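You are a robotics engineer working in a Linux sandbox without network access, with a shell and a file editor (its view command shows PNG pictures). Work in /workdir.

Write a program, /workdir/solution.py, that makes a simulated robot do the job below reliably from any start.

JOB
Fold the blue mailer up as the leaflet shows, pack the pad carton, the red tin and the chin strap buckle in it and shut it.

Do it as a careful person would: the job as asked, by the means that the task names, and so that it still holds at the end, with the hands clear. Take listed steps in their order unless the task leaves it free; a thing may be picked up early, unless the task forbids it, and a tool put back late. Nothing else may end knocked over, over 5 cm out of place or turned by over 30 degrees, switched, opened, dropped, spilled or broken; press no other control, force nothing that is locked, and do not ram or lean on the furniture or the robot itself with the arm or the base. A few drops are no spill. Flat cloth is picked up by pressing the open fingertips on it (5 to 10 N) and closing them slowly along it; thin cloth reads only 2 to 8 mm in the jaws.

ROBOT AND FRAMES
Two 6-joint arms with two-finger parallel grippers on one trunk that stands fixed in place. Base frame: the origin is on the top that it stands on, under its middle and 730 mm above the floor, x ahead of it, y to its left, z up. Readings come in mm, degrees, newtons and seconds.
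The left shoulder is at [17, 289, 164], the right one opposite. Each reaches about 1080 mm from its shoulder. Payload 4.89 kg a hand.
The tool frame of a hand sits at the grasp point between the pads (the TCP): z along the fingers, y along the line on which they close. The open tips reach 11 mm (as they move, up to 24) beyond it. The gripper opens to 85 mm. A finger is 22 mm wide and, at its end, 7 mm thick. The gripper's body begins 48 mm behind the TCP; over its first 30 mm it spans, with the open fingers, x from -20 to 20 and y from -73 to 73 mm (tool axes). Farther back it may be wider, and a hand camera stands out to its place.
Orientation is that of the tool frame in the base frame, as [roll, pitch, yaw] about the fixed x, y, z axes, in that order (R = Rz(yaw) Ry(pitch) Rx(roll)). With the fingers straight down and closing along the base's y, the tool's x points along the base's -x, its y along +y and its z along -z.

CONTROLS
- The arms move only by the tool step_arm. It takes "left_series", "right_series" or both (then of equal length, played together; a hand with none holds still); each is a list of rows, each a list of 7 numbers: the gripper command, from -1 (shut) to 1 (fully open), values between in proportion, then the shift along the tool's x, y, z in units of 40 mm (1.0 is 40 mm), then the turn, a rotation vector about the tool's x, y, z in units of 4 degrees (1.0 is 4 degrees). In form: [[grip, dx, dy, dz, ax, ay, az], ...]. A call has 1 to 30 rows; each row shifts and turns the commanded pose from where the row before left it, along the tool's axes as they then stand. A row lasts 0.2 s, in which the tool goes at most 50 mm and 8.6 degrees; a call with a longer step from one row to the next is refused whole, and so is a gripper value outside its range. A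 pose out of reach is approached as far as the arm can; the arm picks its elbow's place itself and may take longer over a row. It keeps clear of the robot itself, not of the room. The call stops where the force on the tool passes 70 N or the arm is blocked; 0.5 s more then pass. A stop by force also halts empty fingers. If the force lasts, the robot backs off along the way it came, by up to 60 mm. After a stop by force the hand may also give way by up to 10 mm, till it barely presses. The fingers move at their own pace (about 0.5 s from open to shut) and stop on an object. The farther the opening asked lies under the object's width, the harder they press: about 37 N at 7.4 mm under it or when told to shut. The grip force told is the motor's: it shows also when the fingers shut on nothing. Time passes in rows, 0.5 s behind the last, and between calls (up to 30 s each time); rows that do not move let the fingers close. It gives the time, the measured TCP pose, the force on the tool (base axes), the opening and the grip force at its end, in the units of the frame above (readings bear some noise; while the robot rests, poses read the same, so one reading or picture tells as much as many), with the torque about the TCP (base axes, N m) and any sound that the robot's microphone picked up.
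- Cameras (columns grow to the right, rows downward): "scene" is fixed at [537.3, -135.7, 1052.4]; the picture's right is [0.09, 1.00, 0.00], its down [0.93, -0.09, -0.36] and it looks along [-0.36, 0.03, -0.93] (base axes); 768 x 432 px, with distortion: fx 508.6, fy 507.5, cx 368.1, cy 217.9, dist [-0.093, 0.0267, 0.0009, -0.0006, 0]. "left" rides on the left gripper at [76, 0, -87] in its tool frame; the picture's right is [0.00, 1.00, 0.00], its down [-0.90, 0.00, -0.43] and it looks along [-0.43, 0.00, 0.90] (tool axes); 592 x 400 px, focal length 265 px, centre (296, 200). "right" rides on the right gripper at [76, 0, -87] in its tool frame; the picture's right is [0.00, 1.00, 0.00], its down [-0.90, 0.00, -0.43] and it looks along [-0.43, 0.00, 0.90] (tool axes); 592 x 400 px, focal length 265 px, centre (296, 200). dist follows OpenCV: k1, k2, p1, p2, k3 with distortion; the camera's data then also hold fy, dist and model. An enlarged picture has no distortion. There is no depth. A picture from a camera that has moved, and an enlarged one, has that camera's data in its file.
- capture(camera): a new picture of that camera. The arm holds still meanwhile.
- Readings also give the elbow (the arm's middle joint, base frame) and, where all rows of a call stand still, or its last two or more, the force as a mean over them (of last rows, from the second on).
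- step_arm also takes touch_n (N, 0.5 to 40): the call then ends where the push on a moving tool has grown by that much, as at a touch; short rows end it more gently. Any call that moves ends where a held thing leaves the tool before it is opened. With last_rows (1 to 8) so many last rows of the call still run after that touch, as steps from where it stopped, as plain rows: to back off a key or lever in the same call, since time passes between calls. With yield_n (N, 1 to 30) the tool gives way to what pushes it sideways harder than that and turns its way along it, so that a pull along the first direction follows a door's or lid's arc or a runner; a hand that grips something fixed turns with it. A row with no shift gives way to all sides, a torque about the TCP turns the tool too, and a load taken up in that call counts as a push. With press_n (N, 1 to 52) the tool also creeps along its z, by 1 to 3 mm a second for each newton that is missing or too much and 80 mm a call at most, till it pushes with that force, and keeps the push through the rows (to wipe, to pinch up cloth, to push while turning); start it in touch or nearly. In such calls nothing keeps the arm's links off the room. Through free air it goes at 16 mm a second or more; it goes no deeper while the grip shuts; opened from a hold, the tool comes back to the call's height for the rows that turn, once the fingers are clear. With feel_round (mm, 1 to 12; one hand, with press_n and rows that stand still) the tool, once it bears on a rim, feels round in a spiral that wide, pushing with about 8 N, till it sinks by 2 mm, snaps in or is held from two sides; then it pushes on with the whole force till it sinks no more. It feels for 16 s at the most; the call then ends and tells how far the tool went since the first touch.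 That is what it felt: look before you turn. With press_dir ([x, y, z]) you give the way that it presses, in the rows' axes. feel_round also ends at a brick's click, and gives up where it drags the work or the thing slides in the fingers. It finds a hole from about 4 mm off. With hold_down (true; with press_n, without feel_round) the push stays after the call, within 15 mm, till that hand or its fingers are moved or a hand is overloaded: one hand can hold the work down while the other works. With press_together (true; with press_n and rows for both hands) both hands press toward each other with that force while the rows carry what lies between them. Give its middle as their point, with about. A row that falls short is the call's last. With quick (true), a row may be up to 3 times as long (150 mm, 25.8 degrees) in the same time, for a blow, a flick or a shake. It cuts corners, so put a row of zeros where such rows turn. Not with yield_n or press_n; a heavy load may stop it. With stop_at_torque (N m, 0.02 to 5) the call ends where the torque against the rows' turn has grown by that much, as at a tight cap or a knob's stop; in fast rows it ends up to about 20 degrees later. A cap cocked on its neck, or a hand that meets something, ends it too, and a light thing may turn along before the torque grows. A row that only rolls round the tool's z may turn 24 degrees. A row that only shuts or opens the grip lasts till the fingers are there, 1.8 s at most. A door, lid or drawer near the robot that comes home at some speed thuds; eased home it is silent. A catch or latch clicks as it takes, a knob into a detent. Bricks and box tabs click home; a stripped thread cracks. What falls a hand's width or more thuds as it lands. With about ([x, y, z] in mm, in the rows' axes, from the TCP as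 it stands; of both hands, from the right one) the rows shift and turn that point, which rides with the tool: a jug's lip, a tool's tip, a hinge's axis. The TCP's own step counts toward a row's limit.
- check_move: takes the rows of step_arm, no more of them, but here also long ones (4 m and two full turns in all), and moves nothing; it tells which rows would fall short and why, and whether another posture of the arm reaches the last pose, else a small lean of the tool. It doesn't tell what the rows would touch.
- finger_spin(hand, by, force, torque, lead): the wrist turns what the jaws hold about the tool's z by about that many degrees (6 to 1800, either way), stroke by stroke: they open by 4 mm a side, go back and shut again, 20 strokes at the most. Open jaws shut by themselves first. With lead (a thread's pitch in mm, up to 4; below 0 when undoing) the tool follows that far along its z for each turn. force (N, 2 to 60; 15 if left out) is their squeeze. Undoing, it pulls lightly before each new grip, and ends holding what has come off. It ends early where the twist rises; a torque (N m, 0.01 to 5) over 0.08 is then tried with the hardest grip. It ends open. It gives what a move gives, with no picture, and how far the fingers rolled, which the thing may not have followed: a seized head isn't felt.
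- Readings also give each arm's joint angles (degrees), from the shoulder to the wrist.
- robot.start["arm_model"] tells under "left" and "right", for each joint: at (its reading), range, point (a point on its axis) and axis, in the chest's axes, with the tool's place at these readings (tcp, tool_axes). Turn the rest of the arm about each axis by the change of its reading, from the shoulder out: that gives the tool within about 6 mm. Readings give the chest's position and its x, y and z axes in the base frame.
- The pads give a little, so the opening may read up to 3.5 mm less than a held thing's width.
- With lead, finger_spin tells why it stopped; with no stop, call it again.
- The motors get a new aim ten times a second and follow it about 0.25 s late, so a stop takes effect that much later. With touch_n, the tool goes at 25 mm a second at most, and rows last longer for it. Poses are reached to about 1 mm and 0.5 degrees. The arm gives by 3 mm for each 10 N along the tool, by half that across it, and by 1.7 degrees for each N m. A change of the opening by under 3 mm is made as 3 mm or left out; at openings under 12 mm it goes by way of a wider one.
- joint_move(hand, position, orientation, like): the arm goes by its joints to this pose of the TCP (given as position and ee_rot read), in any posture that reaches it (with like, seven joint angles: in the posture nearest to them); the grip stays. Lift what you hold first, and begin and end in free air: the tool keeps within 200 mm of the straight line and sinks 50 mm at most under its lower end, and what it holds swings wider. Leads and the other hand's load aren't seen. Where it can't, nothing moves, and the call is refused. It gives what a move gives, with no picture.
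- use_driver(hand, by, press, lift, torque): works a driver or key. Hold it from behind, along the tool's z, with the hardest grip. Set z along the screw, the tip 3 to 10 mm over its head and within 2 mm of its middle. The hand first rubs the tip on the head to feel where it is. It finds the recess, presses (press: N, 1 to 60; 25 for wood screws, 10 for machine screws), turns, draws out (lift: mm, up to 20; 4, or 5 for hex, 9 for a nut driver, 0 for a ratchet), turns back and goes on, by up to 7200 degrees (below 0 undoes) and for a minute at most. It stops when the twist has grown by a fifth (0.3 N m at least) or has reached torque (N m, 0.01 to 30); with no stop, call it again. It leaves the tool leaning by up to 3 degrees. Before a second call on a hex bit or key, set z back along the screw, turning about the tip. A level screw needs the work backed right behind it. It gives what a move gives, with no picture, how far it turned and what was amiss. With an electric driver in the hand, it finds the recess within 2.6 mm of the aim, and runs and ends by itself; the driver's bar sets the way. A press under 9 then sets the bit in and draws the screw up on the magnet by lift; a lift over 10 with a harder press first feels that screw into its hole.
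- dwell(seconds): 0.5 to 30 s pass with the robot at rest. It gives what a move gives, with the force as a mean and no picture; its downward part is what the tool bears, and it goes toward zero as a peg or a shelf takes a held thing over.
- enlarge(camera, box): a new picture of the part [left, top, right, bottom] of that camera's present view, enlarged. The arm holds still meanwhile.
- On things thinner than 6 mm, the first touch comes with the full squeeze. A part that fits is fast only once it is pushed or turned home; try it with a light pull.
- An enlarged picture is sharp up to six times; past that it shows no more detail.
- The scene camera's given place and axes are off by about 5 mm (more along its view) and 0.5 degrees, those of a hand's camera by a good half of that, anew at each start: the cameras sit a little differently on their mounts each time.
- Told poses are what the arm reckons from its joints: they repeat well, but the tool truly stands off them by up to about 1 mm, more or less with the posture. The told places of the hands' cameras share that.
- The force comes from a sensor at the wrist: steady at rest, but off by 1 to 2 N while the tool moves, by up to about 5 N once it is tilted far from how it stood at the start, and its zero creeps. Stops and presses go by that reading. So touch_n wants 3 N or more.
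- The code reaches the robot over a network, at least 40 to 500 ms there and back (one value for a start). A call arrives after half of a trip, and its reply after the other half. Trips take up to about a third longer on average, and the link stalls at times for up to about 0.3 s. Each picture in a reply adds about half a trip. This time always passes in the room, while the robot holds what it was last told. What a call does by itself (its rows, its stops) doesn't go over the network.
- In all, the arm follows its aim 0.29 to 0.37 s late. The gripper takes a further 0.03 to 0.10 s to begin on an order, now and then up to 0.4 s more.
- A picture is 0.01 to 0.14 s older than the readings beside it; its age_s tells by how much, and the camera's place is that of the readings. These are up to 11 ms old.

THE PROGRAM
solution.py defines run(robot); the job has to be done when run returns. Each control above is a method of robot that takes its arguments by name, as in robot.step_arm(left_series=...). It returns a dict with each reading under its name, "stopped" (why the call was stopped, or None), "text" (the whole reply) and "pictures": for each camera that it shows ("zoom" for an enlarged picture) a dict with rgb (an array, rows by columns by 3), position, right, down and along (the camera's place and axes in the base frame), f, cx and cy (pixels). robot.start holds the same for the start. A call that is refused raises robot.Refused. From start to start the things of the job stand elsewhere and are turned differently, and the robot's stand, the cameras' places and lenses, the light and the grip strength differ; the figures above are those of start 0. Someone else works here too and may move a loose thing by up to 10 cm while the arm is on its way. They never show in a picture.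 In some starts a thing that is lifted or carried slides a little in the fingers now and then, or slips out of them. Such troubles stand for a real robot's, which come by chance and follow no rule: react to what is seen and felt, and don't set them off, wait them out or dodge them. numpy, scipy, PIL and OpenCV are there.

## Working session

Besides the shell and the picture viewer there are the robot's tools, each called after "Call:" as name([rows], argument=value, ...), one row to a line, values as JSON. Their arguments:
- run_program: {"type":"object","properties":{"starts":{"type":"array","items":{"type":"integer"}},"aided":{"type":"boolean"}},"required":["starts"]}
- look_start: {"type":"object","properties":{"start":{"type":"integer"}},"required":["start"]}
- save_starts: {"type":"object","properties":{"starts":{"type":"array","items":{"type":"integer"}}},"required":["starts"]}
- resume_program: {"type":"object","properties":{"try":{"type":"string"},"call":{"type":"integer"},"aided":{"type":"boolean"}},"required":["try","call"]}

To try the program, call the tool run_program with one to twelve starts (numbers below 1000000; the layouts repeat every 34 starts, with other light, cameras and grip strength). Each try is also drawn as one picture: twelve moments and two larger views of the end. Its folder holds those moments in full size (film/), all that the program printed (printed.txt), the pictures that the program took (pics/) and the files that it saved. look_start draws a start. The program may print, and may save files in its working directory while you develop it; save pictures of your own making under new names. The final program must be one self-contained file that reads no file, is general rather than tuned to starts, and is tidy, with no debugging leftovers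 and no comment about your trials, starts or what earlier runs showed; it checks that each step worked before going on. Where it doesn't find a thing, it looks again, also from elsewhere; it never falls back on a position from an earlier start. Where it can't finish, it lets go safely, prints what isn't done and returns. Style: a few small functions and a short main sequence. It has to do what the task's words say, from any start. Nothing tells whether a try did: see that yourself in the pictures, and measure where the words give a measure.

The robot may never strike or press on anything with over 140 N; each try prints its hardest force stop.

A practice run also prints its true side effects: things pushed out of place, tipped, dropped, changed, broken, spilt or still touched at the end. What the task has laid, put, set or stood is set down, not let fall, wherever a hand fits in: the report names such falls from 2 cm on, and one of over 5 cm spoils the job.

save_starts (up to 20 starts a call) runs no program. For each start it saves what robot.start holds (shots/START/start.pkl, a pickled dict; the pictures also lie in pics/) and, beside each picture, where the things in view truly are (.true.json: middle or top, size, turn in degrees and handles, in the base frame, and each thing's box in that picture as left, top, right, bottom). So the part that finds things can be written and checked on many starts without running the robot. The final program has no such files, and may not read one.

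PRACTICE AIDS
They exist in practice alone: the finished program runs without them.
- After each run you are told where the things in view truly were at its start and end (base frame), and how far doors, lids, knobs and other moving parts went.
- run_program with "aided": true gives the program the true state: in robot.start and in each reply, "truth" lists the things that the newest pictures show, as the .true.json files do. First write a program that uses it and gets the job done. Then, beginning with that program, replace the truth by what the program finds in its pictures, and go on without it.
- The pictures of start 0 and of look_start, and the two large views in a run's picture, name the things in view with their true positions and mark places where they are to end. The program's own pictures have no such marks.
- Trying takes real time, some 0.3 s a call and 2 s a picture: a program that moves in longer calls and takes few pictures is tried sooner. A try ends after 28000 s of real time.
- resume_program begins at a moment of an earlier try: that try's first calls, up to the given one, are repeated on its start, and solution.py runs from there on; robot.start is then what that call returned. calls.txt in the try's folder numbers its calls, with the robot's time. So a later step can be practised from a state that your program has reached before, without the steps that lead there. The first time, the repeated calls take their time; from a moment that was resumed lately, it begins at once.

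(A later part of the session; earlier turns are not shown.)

```bash
cd /workdir && cat dev/model.py dev/see.py
```

```text
def blank():
    """The flat mailer's panels as name: (parent, outline); an outline's last side is its crease."""
    both = lambda half: half + [(-u, v) for u, v in half[::-1]]
    panels = {'base': (None, both([(93.3, -56.5), (93.3, 56.5)])),
              'front': ('base', both([(-90, -56.5), (-90, -119)])),
              'back': ('base', both([(90, 56.5), (90, 118.7)])),
              'lid': ('back', both([(82.4, 118.7), (82.4, 229.5)])),
              'tuck': ('lid', both([(78, 229.5), (78, 264), (75, 275), (67, 283), (56, 286)]))}
    ear = [(90, 60), (143, 60), (143, 99.5), (118, 114.5), (90, 116)]
    wing = [(82.4 + p, 118.7 + s) for p, s in ((0, 3), (15, 8), (30, 19), (42, 33), (54, 50), (54, 84.5), (0, 103.5))]
    for side in (-1, 1):
        half = {'front ear': ('front', [(u, -v) for u, v in ear[::-1]]), 'back ear': ('back', ear), 'wing': ('lid', wing),
                'outer': ('base', [(93.3, -58), (156.3, -58), (156.3, 58), (93.3, 58)]),
                'ridge': (('outer', side), [(156.3, -54), (163.2, -54), (163.2, 54), (156.3, 54)]),
                'inner': (('ridge', side), [(163.2, -54), (225, -51), (225, 51), (163.2, 54)])}
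        panels.update({(name, side): (parent, [(side * u, v) for u, v in outline[::side]]) for name, (parent, outline) in half.items()})
    return {name: (parent, A([(u, v, 1.5) for u, v in outline])) for name, (parent, outline) in panels.items()}


def within(points, outline):
    sides = np.roll(outline, -1, 0) - outline
    return (np.cross(sides, points[:, None] - outline)[..., 2] > 0).all(1)


def cut_edges():
    """Points along the blank's cut edges, with the way off the card there and the number of their panel."""
    found = []
    for number, (_, outline) in enumerate(PANELS.values()):
        for a, b in zip(outline, outline[1:]):
            n = int(np.linalg.norm(b - a) / 7)
            found += [[*a + (b - a) * (i + .5) / n, *unit(np.cross(b - a, Z)), number] for i in range(n)]
    found = A(found)
    found = found[~np.any([within(found[:, :3] + found[:, 3:6], outline) for _, outline in PANELS.values()], 0)]
    return found[:, :3], found[:, 3:6], found[:, 6].astype(int)


PANELS = blank()
RIM, OFF, OWNER = cut_edges()


def frames(centre, yaw, angles):
    """The panels' turns and shifts from the flat blank's frame to the base frame."""
    out = {None: (rot(Z, yaw), A([centre[0], centre[1], 0.]))}
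    for name, (parent, outline) in PANELS.items():
        R, t = out[parent]
        turn = rot(outline[-1] - outline[0], -angles.get(name, 0))
        out[name] = R @ turn, t + R @ (outline[0] - turn @ outline[0])
    return [A([out[name][i] for name in PANELS]) for i in (0, 1)]


def outlines(centre, yaw, angles):
    return [outline @ R.T + t for (_, outline), R, t in zip(PANELS.values(), *frames(centre, yaw, angles))]


def ramp(value, zero, one):
    return np.clip((value - zero) / (one - zero), 0, 1)


class View:
    """A hand camera's picture. The mount's error, a shift (mm) and a turn (degrees), is shared by a hand's pictures."""

    def __init__(self, picture, gap, mount):
        self.rgb = cv2.GaussianBlur(picture['rgb'].astype('f4'), (0, 0), .6)
        self.position, self.f, self.middle = A(picture['position']), picture['f'], A([picture['cx'], picture['cy']]) - .5
        self.axes, self.mount = A([picture[way] for way in ('right', 'down', 'along')]).T, mount
        row, column = np.indices(self.rgb.shape[:2])
        aside = np.abs(column - self.middle[0])
        self.clear = ((row < 218 + .42 * np.maximum(aside - 110, 0)) | (aside < gap - 18) & (row < 300)).astype('f4')
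        red, green, blue = np.moveaxis(self.rgb + 4, 2, 0)
        self.cool, self.warm, self.light = (blue - red) / (blue + red), (red - green) / (red + green), (red + green + blue) / 3
        self.blue = ramp(self.cool, .13, .21)

    def eye(self):
        return self.position + self.axes @ self.mount[:3]

    def pixels(self, points):
        d = (points - self.eye()) @ self.axes @ Rotation.from_rotvec(self.mount[3:], degrees=True).as_matrix()
        return self.middle + self.f * d[..., :2] / np.maximum(d[..., 2:], 1)

    def read(self, image, pixels):
        return cv2.remap(image.astype('f4'), pixels.astype('f4'), None, cv2.INTER_LINEAR)

    def plan(self, image, grid):
        """An image of this view laid on a grid of points, and where it is seen at all."""
        pixels = self.pixels(grid)
        return self.read(image, pixels), self.read(self.clear, pixels) > .99

    def shadow(self, points, z):
        """The places at height z that these points hide."""
        eye = self.eye()
        return eye + (points - eye) * (eye[2] - z) / np.maximum(eye[2] - points[:, 2:], 60)


def grid(x0, x1, y0, y1, z, step):
    x, y = np.meshgrid(np.arange(x0, x1, step), np.arange(y0, y1, step))
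    return np.dstack([x, y, x * 0 + z])


def match(shade, points, shapes, yaws, ring):
    """Score, place and yaw at which the shapes cover the shade best, with none of it in a ring round them."""
    step, found = points[0, 1, 0] - points[0, 0, 0], []
    for yaw in yaws:
        polygons = [polygon[:, :2] / step for polygon in shapes(yaw)]
        size = int(max(np.abs(polygon).max() for polygon in polygons) + ring / step + 2)
        inside = np.zeros((2 * size + 1,) * 2, np.uint8)
        for polygon in polygons:
            cv2.fillConvexPoly(inside, cv2.convexHull(np.round((polygon + size) * 16).astype(np.int32)), 1, shift=4)
        around = (cv2.distanceTransform(1 - inside, cv2.DIST_L2, 3) <= ring / step) & (inside == 0)
        kernel = cv2.GaussianBlur((inside / inside.sum() - around / around.sum()).astype('f4'), (0, 0), 1.5)
        _, score, _, (i, j) = cv2.minMaxLoc(cv2.filter2D(shade.astype('f4'), -1, kernel))
        found.append((score, yaw, points[j, i, :2]))
    score, yaw, place = max(found, key=lambda entry: entry[0])
    return score, place, yaw


def mosaic(views, shade, points):
    """The mean of the views' shades on the grid; a neutral value where none sees it."""
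    plans = [view.plan(shade(view), points) for view in views]
    return (sum(plan * seen for plan, seen in plans) + .003) / (sum(seen for _, seen in plans) + .01)


def visible_rim(view, centre, yaw, angles):
    """The cut edges that a view shows: their numbers, flat places on the face it sees, pixels and outward ways there."""
    Rs, ts = frames(centre, yaw, angles)
    eyes = np.einsum('kij,ki->kj', Rs, view.eye() - ts)
    sight = eyes[OWNER] - RIM
    flat = RIM + 1.5 * np.sign(sight[:, 2:]) * Z
    world = lambda points: np.einsum('nij,nj->ni', Rs[OWNER], points) + ts[OWNER]
    shown = np.abs(sight[:, 2]) > .15 * np.linalg.norm(sight, axis=1)
    for k, (_, outline) in enumerate(PANELS.values()):
        start = (world(flat - 2 * OFF) - ts[k]) @ Rs[k]
        part = (1.5 - start[:, 2:]) / (eyes[k, 2] - start[:, 2:])
        shown &= (OWNER == k) | (part[:, 0] < 0) | ~within(start + part * (eyes[k] - start), outline)
    pixels = view.pixels(world(flat))
    along = view.pixels(world(flat + np.cross(Z, OFF))) - pixels
    out = along[:, ::-1] * [1, -1] / np.maximum(np.linalg.norm(along, axis=1, keepdims=True), 1e-6)
    out *= np.sign(np.sum(out * (view.pixels(world(flat + OFF)) - pixels), 1, keepdims=True))
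    shown &= (view.read(view.clear, pixels[:, None] + out[:, None] * [[-4], [4]]) > .99).all(1)
    return np.flatnonzero(shown), flat[shown], pixels[shown], out[shown]


def rim_offsets(view, pixels, out, reach):
    """How far out from each pixel the nearest end of the blue lies; nan where there is none within reach."""
    if not len(pixels):
        return np.zeros(0)
    offsets = np.arange(-reach - 2, reach + 2.1, .5)
    line = pixels[:, None] + out[:, None] * offsets[:, None]
    blue = view.read(view.blue, line) > .5
    drop = np.maximum(-np.gradient(view.read(view.rgb[..., 2] - view.rgb[..., 0], line), axis=1), 0) ** 2
    ends = blue[:, :-4] & blue[:, 2:-2] & blue[:, 3:-1] & ~blue[:, 4:]
    nearest = np.where(ends, np.abs(offsets[4:]), 99).argmin(1)
    drop *= np.abs(offsets - offsets[4:][nearest, None]) < 2.1
    return np.where(ends.any(1), drop @ offsets / (drop.sum(1) + 1e-6), np.nan)


def fit(box, views, mounts=(), reaches=(12, 6, 3, 2)):
    """Fits the box's place, its bent creases and the mounts given to the edges seen; gives the share that agrees."""
    names = [name for name in box.angles if box.angles[name]]
    start = np.hstack([box.c[:2], box.yaw, [box.angles[name] for name in names], *mounts])
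    sure = np.hstack([[.03] * 3, [.15] * len(names), [.3, .3, .3, 2, 2, 2] * len(mounts)])
    def apply(x):
        box.place(x[:2], x[2])
        box.angles.update(zip(names, x[3:]))
        for mount, values in zip(mounts, x[3 + len(names):].reshape(-1, 6)):
            mount[:] = values
    def misses(x):
        apply(x)
        Rs, ts = frames(box.c, box.yaw, box.angles)
        return np.hstack([np.sum((view.pixels(np.einsum('nij,nj->ni', Rs[owner], flat) + ts[owner]) - pixels) * out, 1) - offset
                          for view, owner, flat, pixels, out, offset in marks] + [(x - start) * sure])
    x = start
    for reach in reaches:
        marks, count = [], 0
        for view in views:
            numbers, *rim = visible_rim(view, box.c, box.yaw, box.angles)
            offset = rim_offsets(view, *rim[1:], reach)
            marks.append([view] + [column[np.isfinite(offset)] for column in (OWNER[numbers], *rim, offset)])
            count += len(numbers)
        x = least_squares(misses, x, loss='cauchy', f_scale=reach / 3, max_nfev=12).x
    return np.sum(np.abs(misses(x)[:-len(x)]) < 1.2) / max(count, 40)


def picture(arms, hand):
    return View(arms.robot.capture(camera=hand)['pictures'][hand], arms.now[hand + '_finger_gap'], arms.mount[hand])


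def survey_poses(hand):
    sign = SIGN[hand]
    return [A([x, sign * y - 40, z, sign * heading, tilt]) for x, y, z, heading, tilt in
            ((290, 190, 300, -90, 15), (310, 60, 180, 180, 0), (260, 60, 250, 90, 0), (400, 220, 330, 15, 20))]


def survey(arms):
    """Pictures of the whole table from both hands, each from several sides."""
    arms.move({hand: [above(arms.here(hand), 380), (A([430, SIGN[hand] * 250 - 40, 380]), DOWN, 85)] for hand in HANDS})
    views = []
    for hand in HANDS:
        for pose in survey_poses(hand):
            arms.go(hand, grip(pose, 85), grip(pose, 85))
            views.append(picture(arms, hand))
    return views


def find_blank(box, views):
    points = grid(-250, 560, -550, 500, 3, 5)
    score, place, yaw = match(mosaic(views, lambda view: view.blue, points), points,
                              lambda yaw: outlines((0, 0), yaw, {}), range(0, 360, 3), 20)
    box.place(place, yaw)
    return score
```

```bash
cd /workdir && cat dev/items.py
```

```text
LIFT = A([0, 0, 24, 0, 0])


class Item:
    def __init__(self, name, length, width, round=False):
        self.name, self.length, self.width, self.round = name, length, width, round
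        self.c, self.yaw, self.packed = None, 0, False

    def hand(self):
        return HANDS[int(self.c[1] < -60)]

    def outline(self, centre, yaw):
        corners = [(cos(a), sin(a)) for a in range(0, 360, 20)] if self.round else [(1, 1), (-1, 1), (-1, -1), (1, -1)]
        return A([(u * self.length / 2, v * self.width / 2, 0) for u, v in corners]) @ rot(Z, yaw).T + [*centre[:2], 0]


def grip(pose, gap=0):
    """The waypoint for a pose: x, y, height of the item's foot, the camera's heading, the hand's lean that way."""
    x, y, z, heading, tilt = pose
    way = rot(Z, heading) @ X
    return A([x, y, z + 4.5 + 11 * sin(abs(tilt))]), lean(way, tilt, way), gap


def swing(hand, *poses):
    """The poses on a way that curves round the arm's own foot."""
    x0, y0, _ = SHOULDER[hand]
    def polar(x, y, z, heading, tilt):
        angle = np.degrees(np.arctan2(y - y0, x - x0))
        return angle, np.hypot(x - x0, y - y0), z, wrap(heading - angle, -150 * SIGN[hand]), tilt
    steps = [polar(*poses[0])]
    for pose in poses[1:]:
        n = 2 + int(np.max(np.abs(np.subtract(polar(*pose), steps[-1])) / [8, 40, 40, 14, 14]))
        steps += list(np.linspace(steps[-1], polar(*pose), n)[1:])
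    return [A([x0 + r * cos(a), y0 + r * sin(a), z, a + turn, tilt]) for a, r, z, turn, tilt in steps]


def balls(*rods):
    """Centres and radii of balls strung along rods (end, end, radius)."""
    return np.vstack([np.column_stack([np.linspace(a, b, 9), [radius] * 9]) for a, b, radius in rods])


def apart(a, b):
    return (cdist(a[:, :3], b[:, :3]) - a[:, 3:] - b[:, 3]).min()


def slack(hand, pose, edge):
    """How far (mm) the arm in this pose keeps from itself, its joints' ends, the pole, the wall and the vice."""
    tip, R, _ = grip(pose)
    sign, shoulder, wrist = SIGN[hand], SHOULDER[hand], tip - 260 * R[:, 2]
    ahead = rot(Z, bearing(hand, tip, R)) @ X
    across = np.cross(ahead, Z) * sign
    link = unit(np.cross(across, R[:, 2])) * sign
    out, up = (wrist - 100 * link - shoulder) @ np.column_stack([ahead, Z])
    bend = np.degrees(np.arccos(np.clip((out ** 2 + up ** 2 - 425 ** 2 - 392 ** 2) / (2 * 425 * 392), -1, 1)))
    rise = np.degrees(np.arctan2(out, up) - np.arctan2(392 * sin(bend), 425 + 392 * cos(bend)))
    elbow = shoulder + 425 * (ahead * sin(rise) + Z * cos(rise))
    roll = np.degrees(np.arctan2(R[:, 1] @ link, -R[:, 0] @ link))
    on = lambda x, y, z: tip + R @ A([x, y, z])
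    near = balls((shoulder - 150 * Z, shoulder, 95), (shoulder, shoulder + 150 * across, 84),
                 (shoulder + 138 * across, elbow + 138 * across, 86))
    far = balls((wrist - 100 * link - 162 * across, wrist - 100 * link - 70 * across, 42), (wrist - 20 * link, wrist + 40 * link, 42),
                (wrist, on(0, 0, -123), 40), (on(0, -50, -86), on(0, 50, -86), 28), (on(0, -25, -12), on(0, 25, -12), 21),
                (on(40, 0, -138), on(78, 0, -110), 21), (on(-48, 0, -148), on(-48, 0, -128), 20))
    room = balls((0 * Z, 70 * Z, 60), (0 * Z, 400 * Z, 25), ([edge - 55, 378, 216], [edge + 115, 378, 216], 10),
                 ([edge - 20, 460, 230], [edge + 80, 460, 230], 50), ([-100, -170, 100], [-100, 170, 100], 10))
    behind = min(elbow[0], (elbow + 150 * across)[0]) - 85 - (edge - 700)
    return min(apart(near, far[18:]), apart(far, room), behind, 6 * (159 - bend), 5 * (bend - 15), 3 * (170 - abs(roll)))


def gate(hand, edge):
    """The pose beside the folding place by which a hand leaves for its side of the table and returns."""
    return A([edge - 110, 80, 130, 198, 15] if hand == 'left' else [edge - 57, -210, 130, 198, 15])


def backed(pose, mm):
    tip, R, _ = grip(pose)
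    return pose - [*(R[:, 2] * mm), 0, 0]


def holds(item):
    """Poses and widths by which to take an item, the best first. Only the first kind fits into the box."""
    turns = range(0, 360, 20) if item.round else (0, 180, 90, 270)
    found = [(A([*item.c, 0, item.yaw + turn, tilt]), item.length if turn % 180 else item.width)
             for tilt in (15, 25, 35, -35, -45) for turn in turns]
    return sorted(found, key=lambda hold: abs(hold[0][4]) + 40 * (hold[1] > item.width))


def finger_room(pose, width, others):
    """How far the open fingers keep from other items."""
    tip, R, _ = grip(pose)
    fingers = [tip + side * R[:, 1] * (width / 2 + 12) + along * rot(Z, pose[3]) @ X for side in (-1, 1) for along in (-11, 0, 20)]
    gaps = [-cv2.pointPolygonTest(o.outline(o.c, o.yaw)[:, :2].astype('f4'), tuple(f[:2]), True) for o in others for f in fingers]
    return 2 * min(gaps, default=99)


def free_floor(shapes):
    """Gives a function that tells how far an outline keeps from these outlines, seen from above."""
    cell = lambda points: np.clip(np.round(points[:, :2] / 4 + [75, 190]).astype(np.int32), 0, [249, 379])
    free = np.ones((380, 250), np.uint8)
    for shape in shapes:
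        cv2.fillPoly(free, [cell(shape)], 0)
    far = np.minimum(cv2.distanceTransform(free, cv2.DIST_L2, 5).T, 99) * 4
    return lambda outline: far[tuple(cell(np.vstack([outline, (outline + np.roll(outline, 1, 0)) / 2])).T)].min()


def best(options, rating, enough):
    """The first option that is rated well enough, or else the best one; with its rating."""
    rated = [(-99, 1, None)]
    for option in options:
        rated.append((rating(option), -len(rated), option))
        if rated[-1][0] >= enough:
            break
    return max(rated)[::2]


def way_slack(hand, edge, *poses):
    return min(slack(hand, pose, edge) for pose in swing(hand, *poses))


def access(hand, edge, pose):
    """The slack in a pose and on the way from it to the gate."""
    there = slack(hand, pose, edge)
    return there if there < -20 else way_slack(hand, edge, pose, backed(pose, 90), gate(hand, edge))


def choose_rest(item, pose, width, others, far, edge, packing):
    """Where to set a held item down: out of the way, or else where it can be gripped anew for packing."""
    hand, near = item.hand(), free_floor([o.outline(o.c, o.yaw) for o in others])
    turns = range(0, 360, 60) if item.round else (0, 180) if width == item.width else (90, 270)
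    def rating(to):
        outline = item.outline(to, item.yaw + to[3] - pose[3])
        if far(outline) < 16 or near(outline) < 36 or outline[:, 0].max() > edge - 15 or slack(hand, to, edge) < 7:
            return -99
        if packing and all(access(hand, edge, A([*to[:3], to[3] + turn, 15])) < 12 for turn in turns):
            return -99
        return min(way_slack(hand, edge, pose + LIFT, to + LIFT), access(hand, edge, to))
    options = [A([x, y * SIGN[hand], 0, pose[3] + turn, pose[4]])
               for x in np.arange(edge - 55, 5, -20) for y in range(140, 461, 20) for turn in range(-150, 181, 30)]
    aim = gate(hand, edge) if packing else pose
    options.sort(key=lambda to: np.hypot(*(to - aim)[:2]) + abs(to[3] - pose[3]) / 2)
    return best(options, rating, min(7, slack(hand, pose + LIFT, edge) - 2))


def choose_hold(item, others, far, edge, packing):
    """A hold that the arm can reach, and the place of rest that it leads to: none if it leads straight into the box."""
    rating = lambda hold: min(finger_room(*hold, others), access(item.hand(), edge, hold[0]))
    ranked = sorted([(min(rating(hold), 7), hold) for hold in holds(item)], key=lambda rated: -rated[0])
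    for room, (pose, width) in ranked:
        if packing and room > 3 and pose[4] == 15 and width == item.width:
            return pose, width, None
    for room, (pose, width) in ranked[:8]:
        way, to = choose_rest(item, pose, width, others, far, edge, packing)
        if way > min(room, 5) - 4 and room > -25:
            return pose, width, to
    raise Failed(f'the {item.name} is out of reach')


def follow(arms, hand, gap, *poses, **options):
    return arms.go(hand, *[grip(pose, gap) for pose in swing(hand, *poses)], **options)


def take(arms, box, item, others):
    """Goes to an item, looks at it again from close by and grips it; gives the hold's pose and width."""
    for _ in range(4):
        hand, door = item.hand(), gate(item.hand(), box.edge)
        rating, (pose, width) = choose_hold(item, others, box.edge)
        gap, was = min(width + 24, 85), (item.c, item.yaw)
        travel(arms, 190, **{hand: grip(door + [0, 0, 45, 0, 0], gap)})
        follow(arms, hand, gap, door + [0, 0, 45, 0, 0], backed(pose, 90), backed(pose, 90))
        seen = spot(arms, hand, item)
        shift, turn = item.c - was[0], 0 if item.round else wrap(2 * (item.yaw - was[1])) / 2
        log(item.name, 'hold', round(rating), pose, width, seen, shift, turn)
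        if seen and np.hypot(*shift) < 12 and abs(turn) < 10:
            pose = pose + [*shift, 0, turn, 0]
            arms.go(hand, grip(backed(pose, 70), gap), grip(backed(pose, 32), gap), mm=20)
            blocked = arms.go(hand, grip(pose, gap), mm=5, touch_n=6)
            show(arms,box,'down',hand[0])
            if not blocked:
                arms.go(hand, *[grip(pose, width - 9)] * 3)
                show(arms,box,f"gripped {arms.now[hand+'_finger_force']}",hand[0])
                if abs(arms.now[hand + '_finger_gap'] - width + 1) < 4:
                    return pose, width
                arms.go(hand, *[grip(pose, gap)] * 2)
        follow(arms, hand, gap, backed(pose, 90), door + [0, 0, 45, 0, 0])
        if not seen:
            search(arms, box, item)
    raise Failed(f'could not grip the {item.name}')


def set_down(arms, hand, pose, width, play):
    """Lowers the held item till it touches, opens by so much and draws back."""
    arms.go(hand, grip(pose + [0, 0, 12, 0, 0], width - 9), mm=15)
    arms.go(hand, grip(pose - [0, 0, 4, 0, 0], width - 9), mm=2, touch_n=5)
    gap = min(width + play, 85)
    arms.go(hand, *[arms.here(hand, Z * .5, gap)] * 3)
    arms.go(hand, *[grip(backed(pose, mm), gap) for mm in (30, 90, 90)], mm=20)


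def shift(arms, box, item, hold, others, shapes):
    hand, (pose, width), lifted = item.hand(), hold, A([0, 0, 24, 0, 0])
    rating, to = choose_rest(item, pose, width, others, shapes, box.edge)
    follow(arms, hand, width - 9, pose, pose + lifted, to + lifted, mm=30)
    show(arms,box,f'carried {rating:.0f} {to}',hand[0])
    set_down(arms, hand, to, width, 20)
    item.c, item.yaw = to[:2], item.yaw + to[3] - pose[3]
    want=item.c,item.yaw
    spot(arms, hand, item); log('  landed',item.c-want[0],wrap(2*(item.yaw-want[1]))/2)
    follow(arms, hand, arms.gap[hand], backed(to, 90), gate(hand, box.edge) + [0, 0, 45, 0, 0])
```

```bash
cd /workdir && cat dev/fold.py dev/lid.py dev/dbg.py
```

```text
class Box:
    """The mailer's frame: x along the front wall, y towards the lid."""

    def __init__(self, centre=(0, 0), yaw=0):
        self.angles = {}
        self.place(centre, yaw)

    def place(self, centre, yaw):
        self.c, self.yaw, self.R = A([centre[0], centre[1], 0.]), yaw, rot(Z, yaw)

    def at(self, tip, R, gap=0):
        return self.c + self.R @ A(tip, float), self.R @ R, gap

    def hand(self, side):
        return HANDS[int(side * self.R[1, 0] < 0)]


def wall(end, angle):
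    """Foot, direction upwards and inner normal of the front (-1) or back (1) wall."""
    return A([0, end * 56.5, 1.5]), end * Y * cos(angle) + Z * sin(angle), Z * cos(angle) - end * Y * sin(angle)


def against(point, push, R):
    """The place of shut fingertips that push on a point of a panel."""
    return point - push * (np.abs(push @ R[:, :2]) @ [11, 7.5]), R


def above(point, height):
    return A([point[0][0], point[0][1], height]), *point[1:]


def leave(arms, hand, *shifts):
    """Takes a pressing hand off its work, into free air."""
    arms.go(hand, *[arms.here(hand, shift) for shift in shifts], mm=20)
    arms.sync(hand)
    arms.pressed.discard(hand)


def travel(arms, height, **goals):
    """Up, across and down to 15 mm short of each goal, the rest slowly."""
    for hand in arms.pressed & set(goals):
        leave(arms, hand, 30 * Z)
    ways = {h: [above(arms.here(h), max(height, arms.here(h)[0][2])), above(goal, max(height, goal[0][2])), above(goal, goal[0][2] + 15)]
            for h, goal in goals.items()}
    arms.move(ways)
    arms.sync(*goals)
    arms.move({h: [goal] for h, goal in goals.items()}, mm=6)


def hold(arms, box, hand, x, y, R, height=100, newtons=35):
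    travel(arms, height, **{hand: box.at([x, y, 8], R)})
    arms.press(hand, -Z, newtons, *[arms.here(hand)] * 5, hold_down=True)


def hold_side(arms, box, side):
    hold(arms, box, box.hand(side), side * 190, 0, lean(side * X + 1.5 * Y, 24 if side > 0 else 20, side * X), newtons=45)


def hold_base(arms, box, side):
    hold(arms, box, box.hand(side), side * 45, -8, lean(side * X, 15, side * X), newtons=46)


def stand_off(arms, box, side):
    hand = box.hand(side)
    if hand in arms.pressed:
        leave(arms, hand, 30 * Z)
    arms.go(hand, above(arms.here(hand), 130), (A([340, 190, 170] if hand == 'left' else [400, -300, 170]), DOWN, 0))


def pry(arms, box, hand, point, push, arm, newtons, R):
    """Lifts a flat panel by a fingertip pushed against its cut edge; arm leads from the crease to it."""
    start = A(point) - push * 11
    travel(arms, 100, **{hand: box.at(start - push * 8 + 3.5 * Z, R)})
    arms.go(hand, arms.here(hand, -7 * Z), mm=.7, touch_n=4)
    arms.go(hand, arms.here(hand, .4 * Z), arms.here(hand, .4 * Z + box.R @ push * 4), mm=4)
    arms.press(hand, box.R @ push, newtons, *[arms.here(hand)] * 7)
    show(arms,box,'edge')
    turn = lambda a: box.R @ rot(np.cross(arm, Z), a)
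    for a in range(0, 75, 15):
        way = [arms.here(hand, (turn(b) - turn(a)) @ arm) for b in range(a + 3, a + 16, 3)]
        arms.press(hand, turn(a + 5) @ push, newtons, *way)
    show(arms,box,'pry')


def sweep(box, hinge, flat, up, reach, R):
    """The fingertips' waypoint on a panel's outer face, by its angle and a distance from it."""
    def at(angle, off=0):
        out, push = flat * cos(angle) + up * sin(angle), up * cos(angle) - flat * sin(angle)
        return box.at(*against(hinge + reach * out - (1.5 + off) * push, push, R(angle)))
    return at


def overfold(arms, box, hand, at, first, top, last):
    """Folds a panel well past its place, so that it springs back to it."""
    arms.go(hand, *[at(a) for a in np.linspace(first, top, int((top - first) / 8))], mm=15)
    arms.wait(5)
    show(arms,box,'top')
    arms.go(hand, *[at(a) for a in np.linspace(top, last, int((top - last) / 10))], mm=15)
    show(arms,box,'back')


def raise_front(arms, box, side):
    hand = box.hand(side)
    hold(arms, box, other(hand), -side * 35, 15, lean(.4 * Y - side * X, 18, -side * X), newtons=48)
    pry(arms, box, hand, [side * 27, -119, 0], Y, -62.5 * Y, 14, tool(-Z, Y))
    leave(arms, hand, box.R @ [0, -20, 8], box.R @ [0, -55, -5])
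    hold(arms, box, other(hand), -side * 65, 38, lean(.3 * Y - side * X, 15, -side * X), height=30)
    R = tool(-wall(-1, 55)[1], Y)
    at = sweep(box, A([side * 40, -56.5, 1.5]), -Y, Z, 48, lambda angle: R)
    arms.go(hand, box.at([side * 40, -135, 20], R))
    overfold(arms, box, hand, at, 40, 155, 65)
    arms.go(hand, box.at([side * 40, -115, 60], R))


def slide(arms, box, hand, centre, to):
    side = 1 if hand == box.hand(1) else -1
    foot, up, inward = wall(-1, 85)
    grasp = lambda r, gap: box.at(foot + side * 30 * X + r * up, tool(-up, side * X), gap)
    travel(arms, 110, **{hand: grasp(85, 40)})
    arms.go(hand, grasp(30, 40), mm=20)
    arms.go(hand, grasp(30, 0), grasp(30, 0), grasp(30, 0))
    show(arms,box,'gripped')
    way = [grasp(30, 0)]
    yaws = np.linspace(box.yaw, to, 2 + int(abs(to - box.yaw) / 20))
    for yaw in yaws:
        box.place(centre, yaw)
        way.append(grasp(30, 0))
    arms.go(hand, *way, mm=25, deg=6)
    show(arms,box,'turned')
    arms.go(hand, grasp(30, 30), grasp(30, 30), grasp(30, 30), grasp(110, 30))


def raise_back(arms, box):
    hand = box.hand(1)
    def at(angle, x, back=0):
        foot, up, inward = wall(1, angle)
        R = tool(-wall(1, min(angle - 47, 50))[1] - .55 * X, X)
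        reach = np.interp(angle, [0, 50], [62, 45])
        return box.at(*against(foot + x * X + reach * up - (1.5 + back) * inward, inward, R))
    arms.go(hand, above(arms.here(hand), 130), box.at([220, 120, 130], tool(-Z, X)))
    hold(arms, box, other(hand), -50, -22, lean(-X, 15, -X))
    arms.go(hand, box.at([260, 170, -20], tool(-wall(1, -10)[1] - .55 * X, X)), at(0, 200, 45), at(0, 40, 45), at(0, 40, 15))
    show(arms,box,'under')
    arms.go(hand, *[at(a, 40 - a / 2.5) for a in range(0, 91, 15)], mm=10)
    arms.wait(2)
    show(arms,box,'back 90')
    arms.go(hand, *[at(a, 5) for a in (70, 50, 30)], at(30, -40), mm=12)
    show(arms,box,'back off')
    hold_side(arms, box, -1)
    overfold(arms, box, hand, lambda a: at(a, -40), 45, 160, 65)
    arms.go(hand, at(65, -40, 40), at(90, 220, 70))
    show(arms,box,'back off')


def fold_ears(arms, box, side):
    hand = box.hand(side)
    hold_base(arms, box, -side)
    for end in (-1, 1):
        foot, up, inward = wall(end, 85)
        def R(angle):
            out = side * X if end < 0 else rot(-side * Z, np.clip(angle, 0, 90)) @ X * side
            return tool(-Z - side * X * .18 - out * (0 if end < 0 else np.interp(angle, [15, 80], [.45, .2])), out)
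        at = sweep(box, foot + side * 90 * X + 36 * up, side * X, inward, 38, R)
        clear = lambda point, mm: (point[0] - point[1][:, 2] * mm, *point[1:])
        travel(arms, 100, **{hand: clear(at(-15, 12), 60)})
        arms.go(hand, at(-15, 12))
        overfold(arms, box, hand, at, -15, 152, 70)
        arms.go(hand, clear(at(70), 60))
        show(arms,box,'ear off')


def nudge_walls(arms, box, side):
    """Brings the front and back walls to the inner end of their creases' play."""
    hand = box.hand(side)
    R = tool(-Z, side * X)
    for end, x, reach, height in ((1, 128, 128, 185),):
        at = sweep(box, A([side * x, end * 56.5, 1.5]), end * Y, Z, reach, lambda angle: R)
        start = at(90, 5 + reach * .5)
        travel(arms, height, **{hand: start})
        arms.go(hand, at(87), at(87), mm=12)
        show(arms,box,'nudge')
        arms.go(hand, at(90, 30), above(at(90, 30), height))
        show(arms,box,'nudged')


def take_front(arms, box, side, angle):
    """Grips the front wall from one side; gives the grip's place and axes."""
    hand = box.hand(side)
    foot, up, inward = wall(-1, angle)
    axis = unit(up + side * X * .45)
    point, R = foot + side * 28 * X + 34 * up, tool(-axis, side * X)
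    travel(arms, 100, **{hand: box.at(point + 50 * axis, R, 30)})
    arms.go(hand, box.at(point, R, 30), mm=20)
    arms.go(hand, box.at(point, R, 0), box.at(point, R, 0))
    show(arms,box,'gripped')
    return point, R


def let_go(arms, hand):
    arms.sync(hand)
    arms.pressed.discard(hand)
    arms.go(hand, *[arms.here(hand, gap=25)] * 3, arms.here(hand, -60 * arms.aim[hand][1][:, 2], 25), mm=20)


def tilt_side(arms, box, side):
    """Takes the front wall and tips the box over, so that the table creases an outer side wall."""
    hand = box.hand(-side)
    point, R = take_front(arms, box, -side, 86 if side < 0 else 88)
    hinge = A([side * 93.3, 0, 1.5])
    def at(angle):
        turn = rot(Y, side * angle)
        return box.at(hinge + turn @ (point - hinge) + [-side * angle, 0, min(angle / 3, 3)], turn @ R)
    arms.go(hand, *[at(a) for a in np.linspace(5, 62, 12)], mm=15, deg=5); show(arms,box,'tilt')
    arms.wait(3)
    arms.go(hand, *[at(a) for a in (55, 45, 35, 25, 15, 9, 5, 2, 0)], mm=15, deg=5); show(arms,box,'level')
    arms.press(hand, -Z, 15, *[arms.here(hand)] * 5, hold_down=True); show(arms,box,'held')


def raise_side(arms, box, side):
    """Stands the side flap up and creases it along the top of the wall."""
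    hand = box.hand(side)
    def at(x, z, tilt=14):
        R = lean(side * X, tilt, -side * X)
        return box.at(A([side * x, 0, z]) - R[:, 0] * 11, R)
    travel(arms, 130, **{hand: at(228, 35, 8)})
    arms.go(hand, *[at(*p) for p in ((203, 45), (182, 77), (155, 98), (123, 111), (96, 112), (97, 82), (78, 79), (62, 75), (55, 69))], mm=12)
    show(arms,box,'raised')
    arms.go(hand, at(100, 100, 8), at(180, 100, 0))


def roll_side(arms, box, side):
    """Rolls the inner wall over the ears with one finger while the other backs the outer wall."""
    hand = box.hand(side)
    S=lambda t: show(arms,box,t+f" f{arms.now[hand+'_finger_force']:.0f}",hand[0])
    def at(x, z, tilt=0, gap=45):
        R = lean(side * X, tilt, -Y)
        return box.at(A([side * x, 0, z]) - R[:, 1] * np.sign(R[0, 1]) * side * gap / 2, R, gap)
    arms.go(hand, at(230, 80)); S('out')
    arms.go(hand, at(192, 72, 12), at(150, 58, 22), at(125, 55, 22), at(97, 55, 22), mm=12); S('in')
    arms.go(hand, at(96, 52), at(96, 28), mm=4, deg=3); S('down')
    arms.go(hand, *[at(95.5, 28, 0, gap) for gap in (35, 35, 25, 25, 17, 17, 10, 10)]); S('pinch')
    arms.go(hand, arms.here(hand, gap=0)); S('shut')
    arms.press(hand, -Z, 42, *[arms.here(hand)] * 8); S('drag')
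    let_go(arms, hand); S('off')


def press_ridge(arms, box, side):
    hand = box.hand(side)
    R = tool(-Z, -Y)
    arms.go(hand, box.at([side * 89, 0, 90], R), box.at([side * 89, 0, 90], R))
    arms.go(hand, box.at([side * 89, 0, 72], R), mm=6)
    arms.press(hand, -Z, 18, *[arms.here(hand)] * 10); show(arms,box,'ridge')
    leave(arms, hand, 30 * Z); show(arms,box,'off')

PT, PW = 18, 30


def lid_point(lid, tuck=0, reach=0, off=0):
    """A point of the tuck, by the lid's angle from upright, the tuck's own and the way along and off it."""
    way = lambda angle: Z * cos(angle) - Y * sin(angle)
    return A([0, 58.3, 63.8]) + 110.8 * way(lid) + reach * way(lid + tuck) + off * way(lid + tuck - 90)


def fold_tuck(arms, box, side):
    """Takes the tuck by its end and turns it over."""
    hand = box.hand(side)
    def at(angle, gap=0, back=0):
        R = rot(X, angle - 2) @ tool(-side * X * cos(PT) - Z * sin(PT), Z)
        return box.at(lid_point(-2, angle, 21) + side * 52 * X - back * R[:, 2], R, gap)
    travel(arms, 240, **{hand: at(0, 30, 70)})
    arms.go(hand, at(0, 30), mm=20)
    arms.go(hand, at(0), at(0)); show(arms,box,'tuck gripped')
    arms.go(hand, *[at(a) for a in range(10, 121, 10)], deg=5); show(arms,box,'tuck top')
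    arms.wait(3)
    arms.go(hand, *[at(a) for a in range(110, 69, -10)], deg=5); show(arms,box,'tuck back')
    arms.go(hand, at(70, 25), at(70, 25), at(70, 25), at(70, 25, 110), mm=20); show(arms,box,'tuck off')


def fold_wing(arms, box, side):
    """Sweeps a wing round with one finger and squeezes it against the lid, which the other backs."""
    hand = box.hand(side)
    R = tool(-side * X * cos(PW) - Z * sin(PW), Z)
    def at(out, ahead, gap=50):
        """The waypoint by the leading finger's pad, measured from the wing's crease."""
        return box.at(A([side * (82.4 + out), 60.5 - ahead + gap / 2, 120]) - 11 * R[:, 0], R, gap)
    arc = lambda a: at(40 * cos(a) + 1.5 * sin(a), 40 * sin(a) - 7.5 * (a < 90) - 1.5 * cos(a))
    travel(arms, 250, **{hand: at(36, -22)}); show(arms,box,'wing start')
    for a in (0,30,60,85,110,125):
        arms.go(hand, *([arc(a-15)] if a else []), arc(a), mm=6); show(arms,box,f'wing {a}')
    arms.go(hand, at(-42, 33, 38), mm=6); show(arms,box,'wing')
    arms.go(hand, *[at(-42, 19, 20.5)] * 3); show(arms,box,'wing top')
    arms.wait(4); show(arms,box,'wing top')
    arms.go(hand, at(-42, 33, 38), at(-42, 33, 38), arc(125), arc(110), at(15, 40), above(at(20, 40), 200), mm=12); show(arms,box,'wing off')


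def hold_ridge(arms, box, side):
    hand = box.hand(side)
    travel(arms, 130, **{hand: box.at([side * 98, -15, 70], lean(side * X, 18, side * X))})
    arms.press(hand, -Z, 35, *[arms.here(hand)] * 5, hold_down=True); show(arms,box,'ridge held')


def shut_lid(arms, box, side):
    """One finger pushes the lid down while the other leads the tuck in behind the front wall."""
    hand = box.hand(side)
    def at(lid, tuck, behind, clear=0, lift=0):
        rear, front = lid_point(lid, 0, -behind, 1.5), lid_point(lid, tuck, 28, 1.5)
        R = tool(np.cross(X, front - rear), side * X)
        return box.at((rear + front) / 2 + side * 15 * X - lift * R[:, 2], R, np.linalg.norm(front - rear) + clear)
    travel(arms, 240, **{hand: at(-2, 67, 12, 14, 25)})
    arms.go(hand, at(-2, 67, 12, 14, 3), mm=6); show(arms,box,'over')
    for p in ((5, 70, 12), (15, 72, 14), (30, 80, 18), (42, 92, 22), (52, 106, 26), (58, 114, 28), (64, 112, 26), (69, 107, 23), (73, 101, 20)):
        arms.go(hand, at(*p), mm=6, deg=4); show(arms,box,f'shut {p}')
    snap(arms,box)
    R = tool(-Z, side * X)
    top = lambda a, gap: box.at(lid_point(a, 0, -20, 1.5) + side * 15 * X - gap / 2 * Y, R, gap)
    arms.go(hand, top(73, 50), top(80, 50), top(87, 50), mm=5, deg=4); show(arms,box,'down')
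    arms.go(hand, above(top(87, 50), 110)); show(arms,box,'off')
    arms.go(hand, box.at([side * 15, -42, 110], R), box.at([side * 15, -42, 110], R), box.at([side * 15, -42, 76], R), mm=10)
    for n in (6,12):
        arms.press(hand, -Z, n, *[arms.here(hand)] * 10); show(arms,box,'pressed')
    leave(arms, hand, 15 * Z, 70 * Z); show(arms,box,'off')


def turn_box(arms, box, hand, grip, centre, yaw):
    way = []
    start = box.c[:2], box.yaw
    for t in np.linspace(0, 1, 2 + int(abs(yaw - box.yaw) / 15)):
        box.place(start[0] + t * (centre - start[0]), start[1] + t * (yaw - start[1]))
        way.append(box.at(*grip))
    arms.go(hand, *way, mm=20, deg=5)
    arms.press(hand, -Z, 8, *[arms.here(hand)] * 5, hold_down=True); show(arms,box,'turned')

# ---------------- development helpers
import time,json
np.set_printoptions(suppress=True,precision=1,linewidth=200)
def log(*a):
    with open('log.txt','a') as f: print(*a,file=f)
def fm(v): return '['+' '.join(f'{x:.1f}' for x in v)+']'
def short(n):
    n=n[12:]
    for a,b in(('left ','l'),('right ','r'),('front ear','FE'),('back ear','BE'),('outer wall','O'),('wall top','T'),('inner wall','I'),('lid wing','W'),('front wall','F'),('back wall','B')): n=n.replace(a,b)
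    return n
class Spy:
    def __init__(s,robot):
        s.r=robot; s.start=robot.start; s.Refused=robot.Refused; s.T={}; s.n=0; s.note(robot.start); s.t0=time.time()
    def note(s,r):
        s.last=r.get('truth') or []
        for t in s.last:
            o=s.T.get(t['name'])
            if o and not t['name'].startswith('blue mailer ') and np.linalg.norm(A(o['centre'])-t['centre'])>6: log('  MOVED',s.n,t['name'],o['centre'],o.get('yaw'),'->',t['centre'],t.get('yaw'),t.get('tilt'))
            s.T[t['name']]=t
    def __getattr__(s,k):
        def f(**kw):
            r=getattr(s.r,k)(**kw); s.n+=1; s.note(r)
            if k in('capture','enlarge') and s.last:
                with open('truth.txt','a') as fh: print(json.dumps([s.n,s.last]),file=fh)
            if r.get('stopped') and 'as was asked' not in r['stopped']: log('  STOP',s.n,r['stopped'][:140])
            if r.get('heard'): log('  HEARD',s.n,r['heard'])
            for l in r['text'].split('\n'):
                if l and k!='check_move' and l.split(':')[0].strip() not in r and not l.startswith('stopped') and k not in('capture','enlarge') or 'sound' in l or 'out of reach' in l: log('  NOTE',s.n,l[:200])
            return r
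        return f
    def parts(s):
        o=[];m=''
        for t in s.last:
            if t['name']=='blue mailer': m=f"M{fm(t['centre'])} {t['yaw']} tilt {t['tilt']}"
            elif t['name'].startswith('blue') and 'now' in t and abs(t['now'])>.6: o.append(f"{short(t['name'])}={t['now']:.0f}")
        return m+' '+' '.join(sorted(o))
def show(arms,box,tag,hs='lr'):
    log(f"#{arms.robot.n} {tag} t={arms.now['t']:.0f}",*[f"{h[0]}{fm(box.R.T@(arms.tip(h)-box.c))} F{fm(box.R.T@arms.force(h))} g{arms.now[h+'_finger_gap']:.1f}" for h in HANDS if h[0] in hs],'|',arms.robot.parts())
def snap(arms,box,cam='scene',P=(0,20,50),w=260):
    rb=arms.robot
    if cam=='scene':
        if not hasattr(box,'cam'): box.cam=rb.start.get('pictures',{}).get('scene') or rb.capture(camera='scene')['pictures']['scene']
        p=box.cam; d=box.c+box.R@A(P,float)-p['position']; z=d@p['along']
        u,v=p['cx']+p['f']*(d@p['right'])/z,p['cy']+p['f']*(d@p['down'])/z
        hh=w*432/768; l=int(max(0,min(768-w,u-w/2))); t=int(max(0,min(432-hh,v-hh/2)))
        rb.enlarge(camera='scene',box=[l,t,int(l+w),int(t+hh)])
    else: rb.capture(camera=cam)
    log(f'#{rb.n} snap',rb.parts())
def true_frame(arms,box):
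    rb=arms.robot
    if not any(t['name']=='blue mailer' for t in rb.last): rb.capture(camera='scene')
    m=rb.T['blue mailer']; box.c=A([*m['centre'][:2],0.]); yaw=m['yaw']
    if abs((yaw-box.yaw+180)%360-180)>90: yaw+=180
    box.place(box.c,yaw)
```

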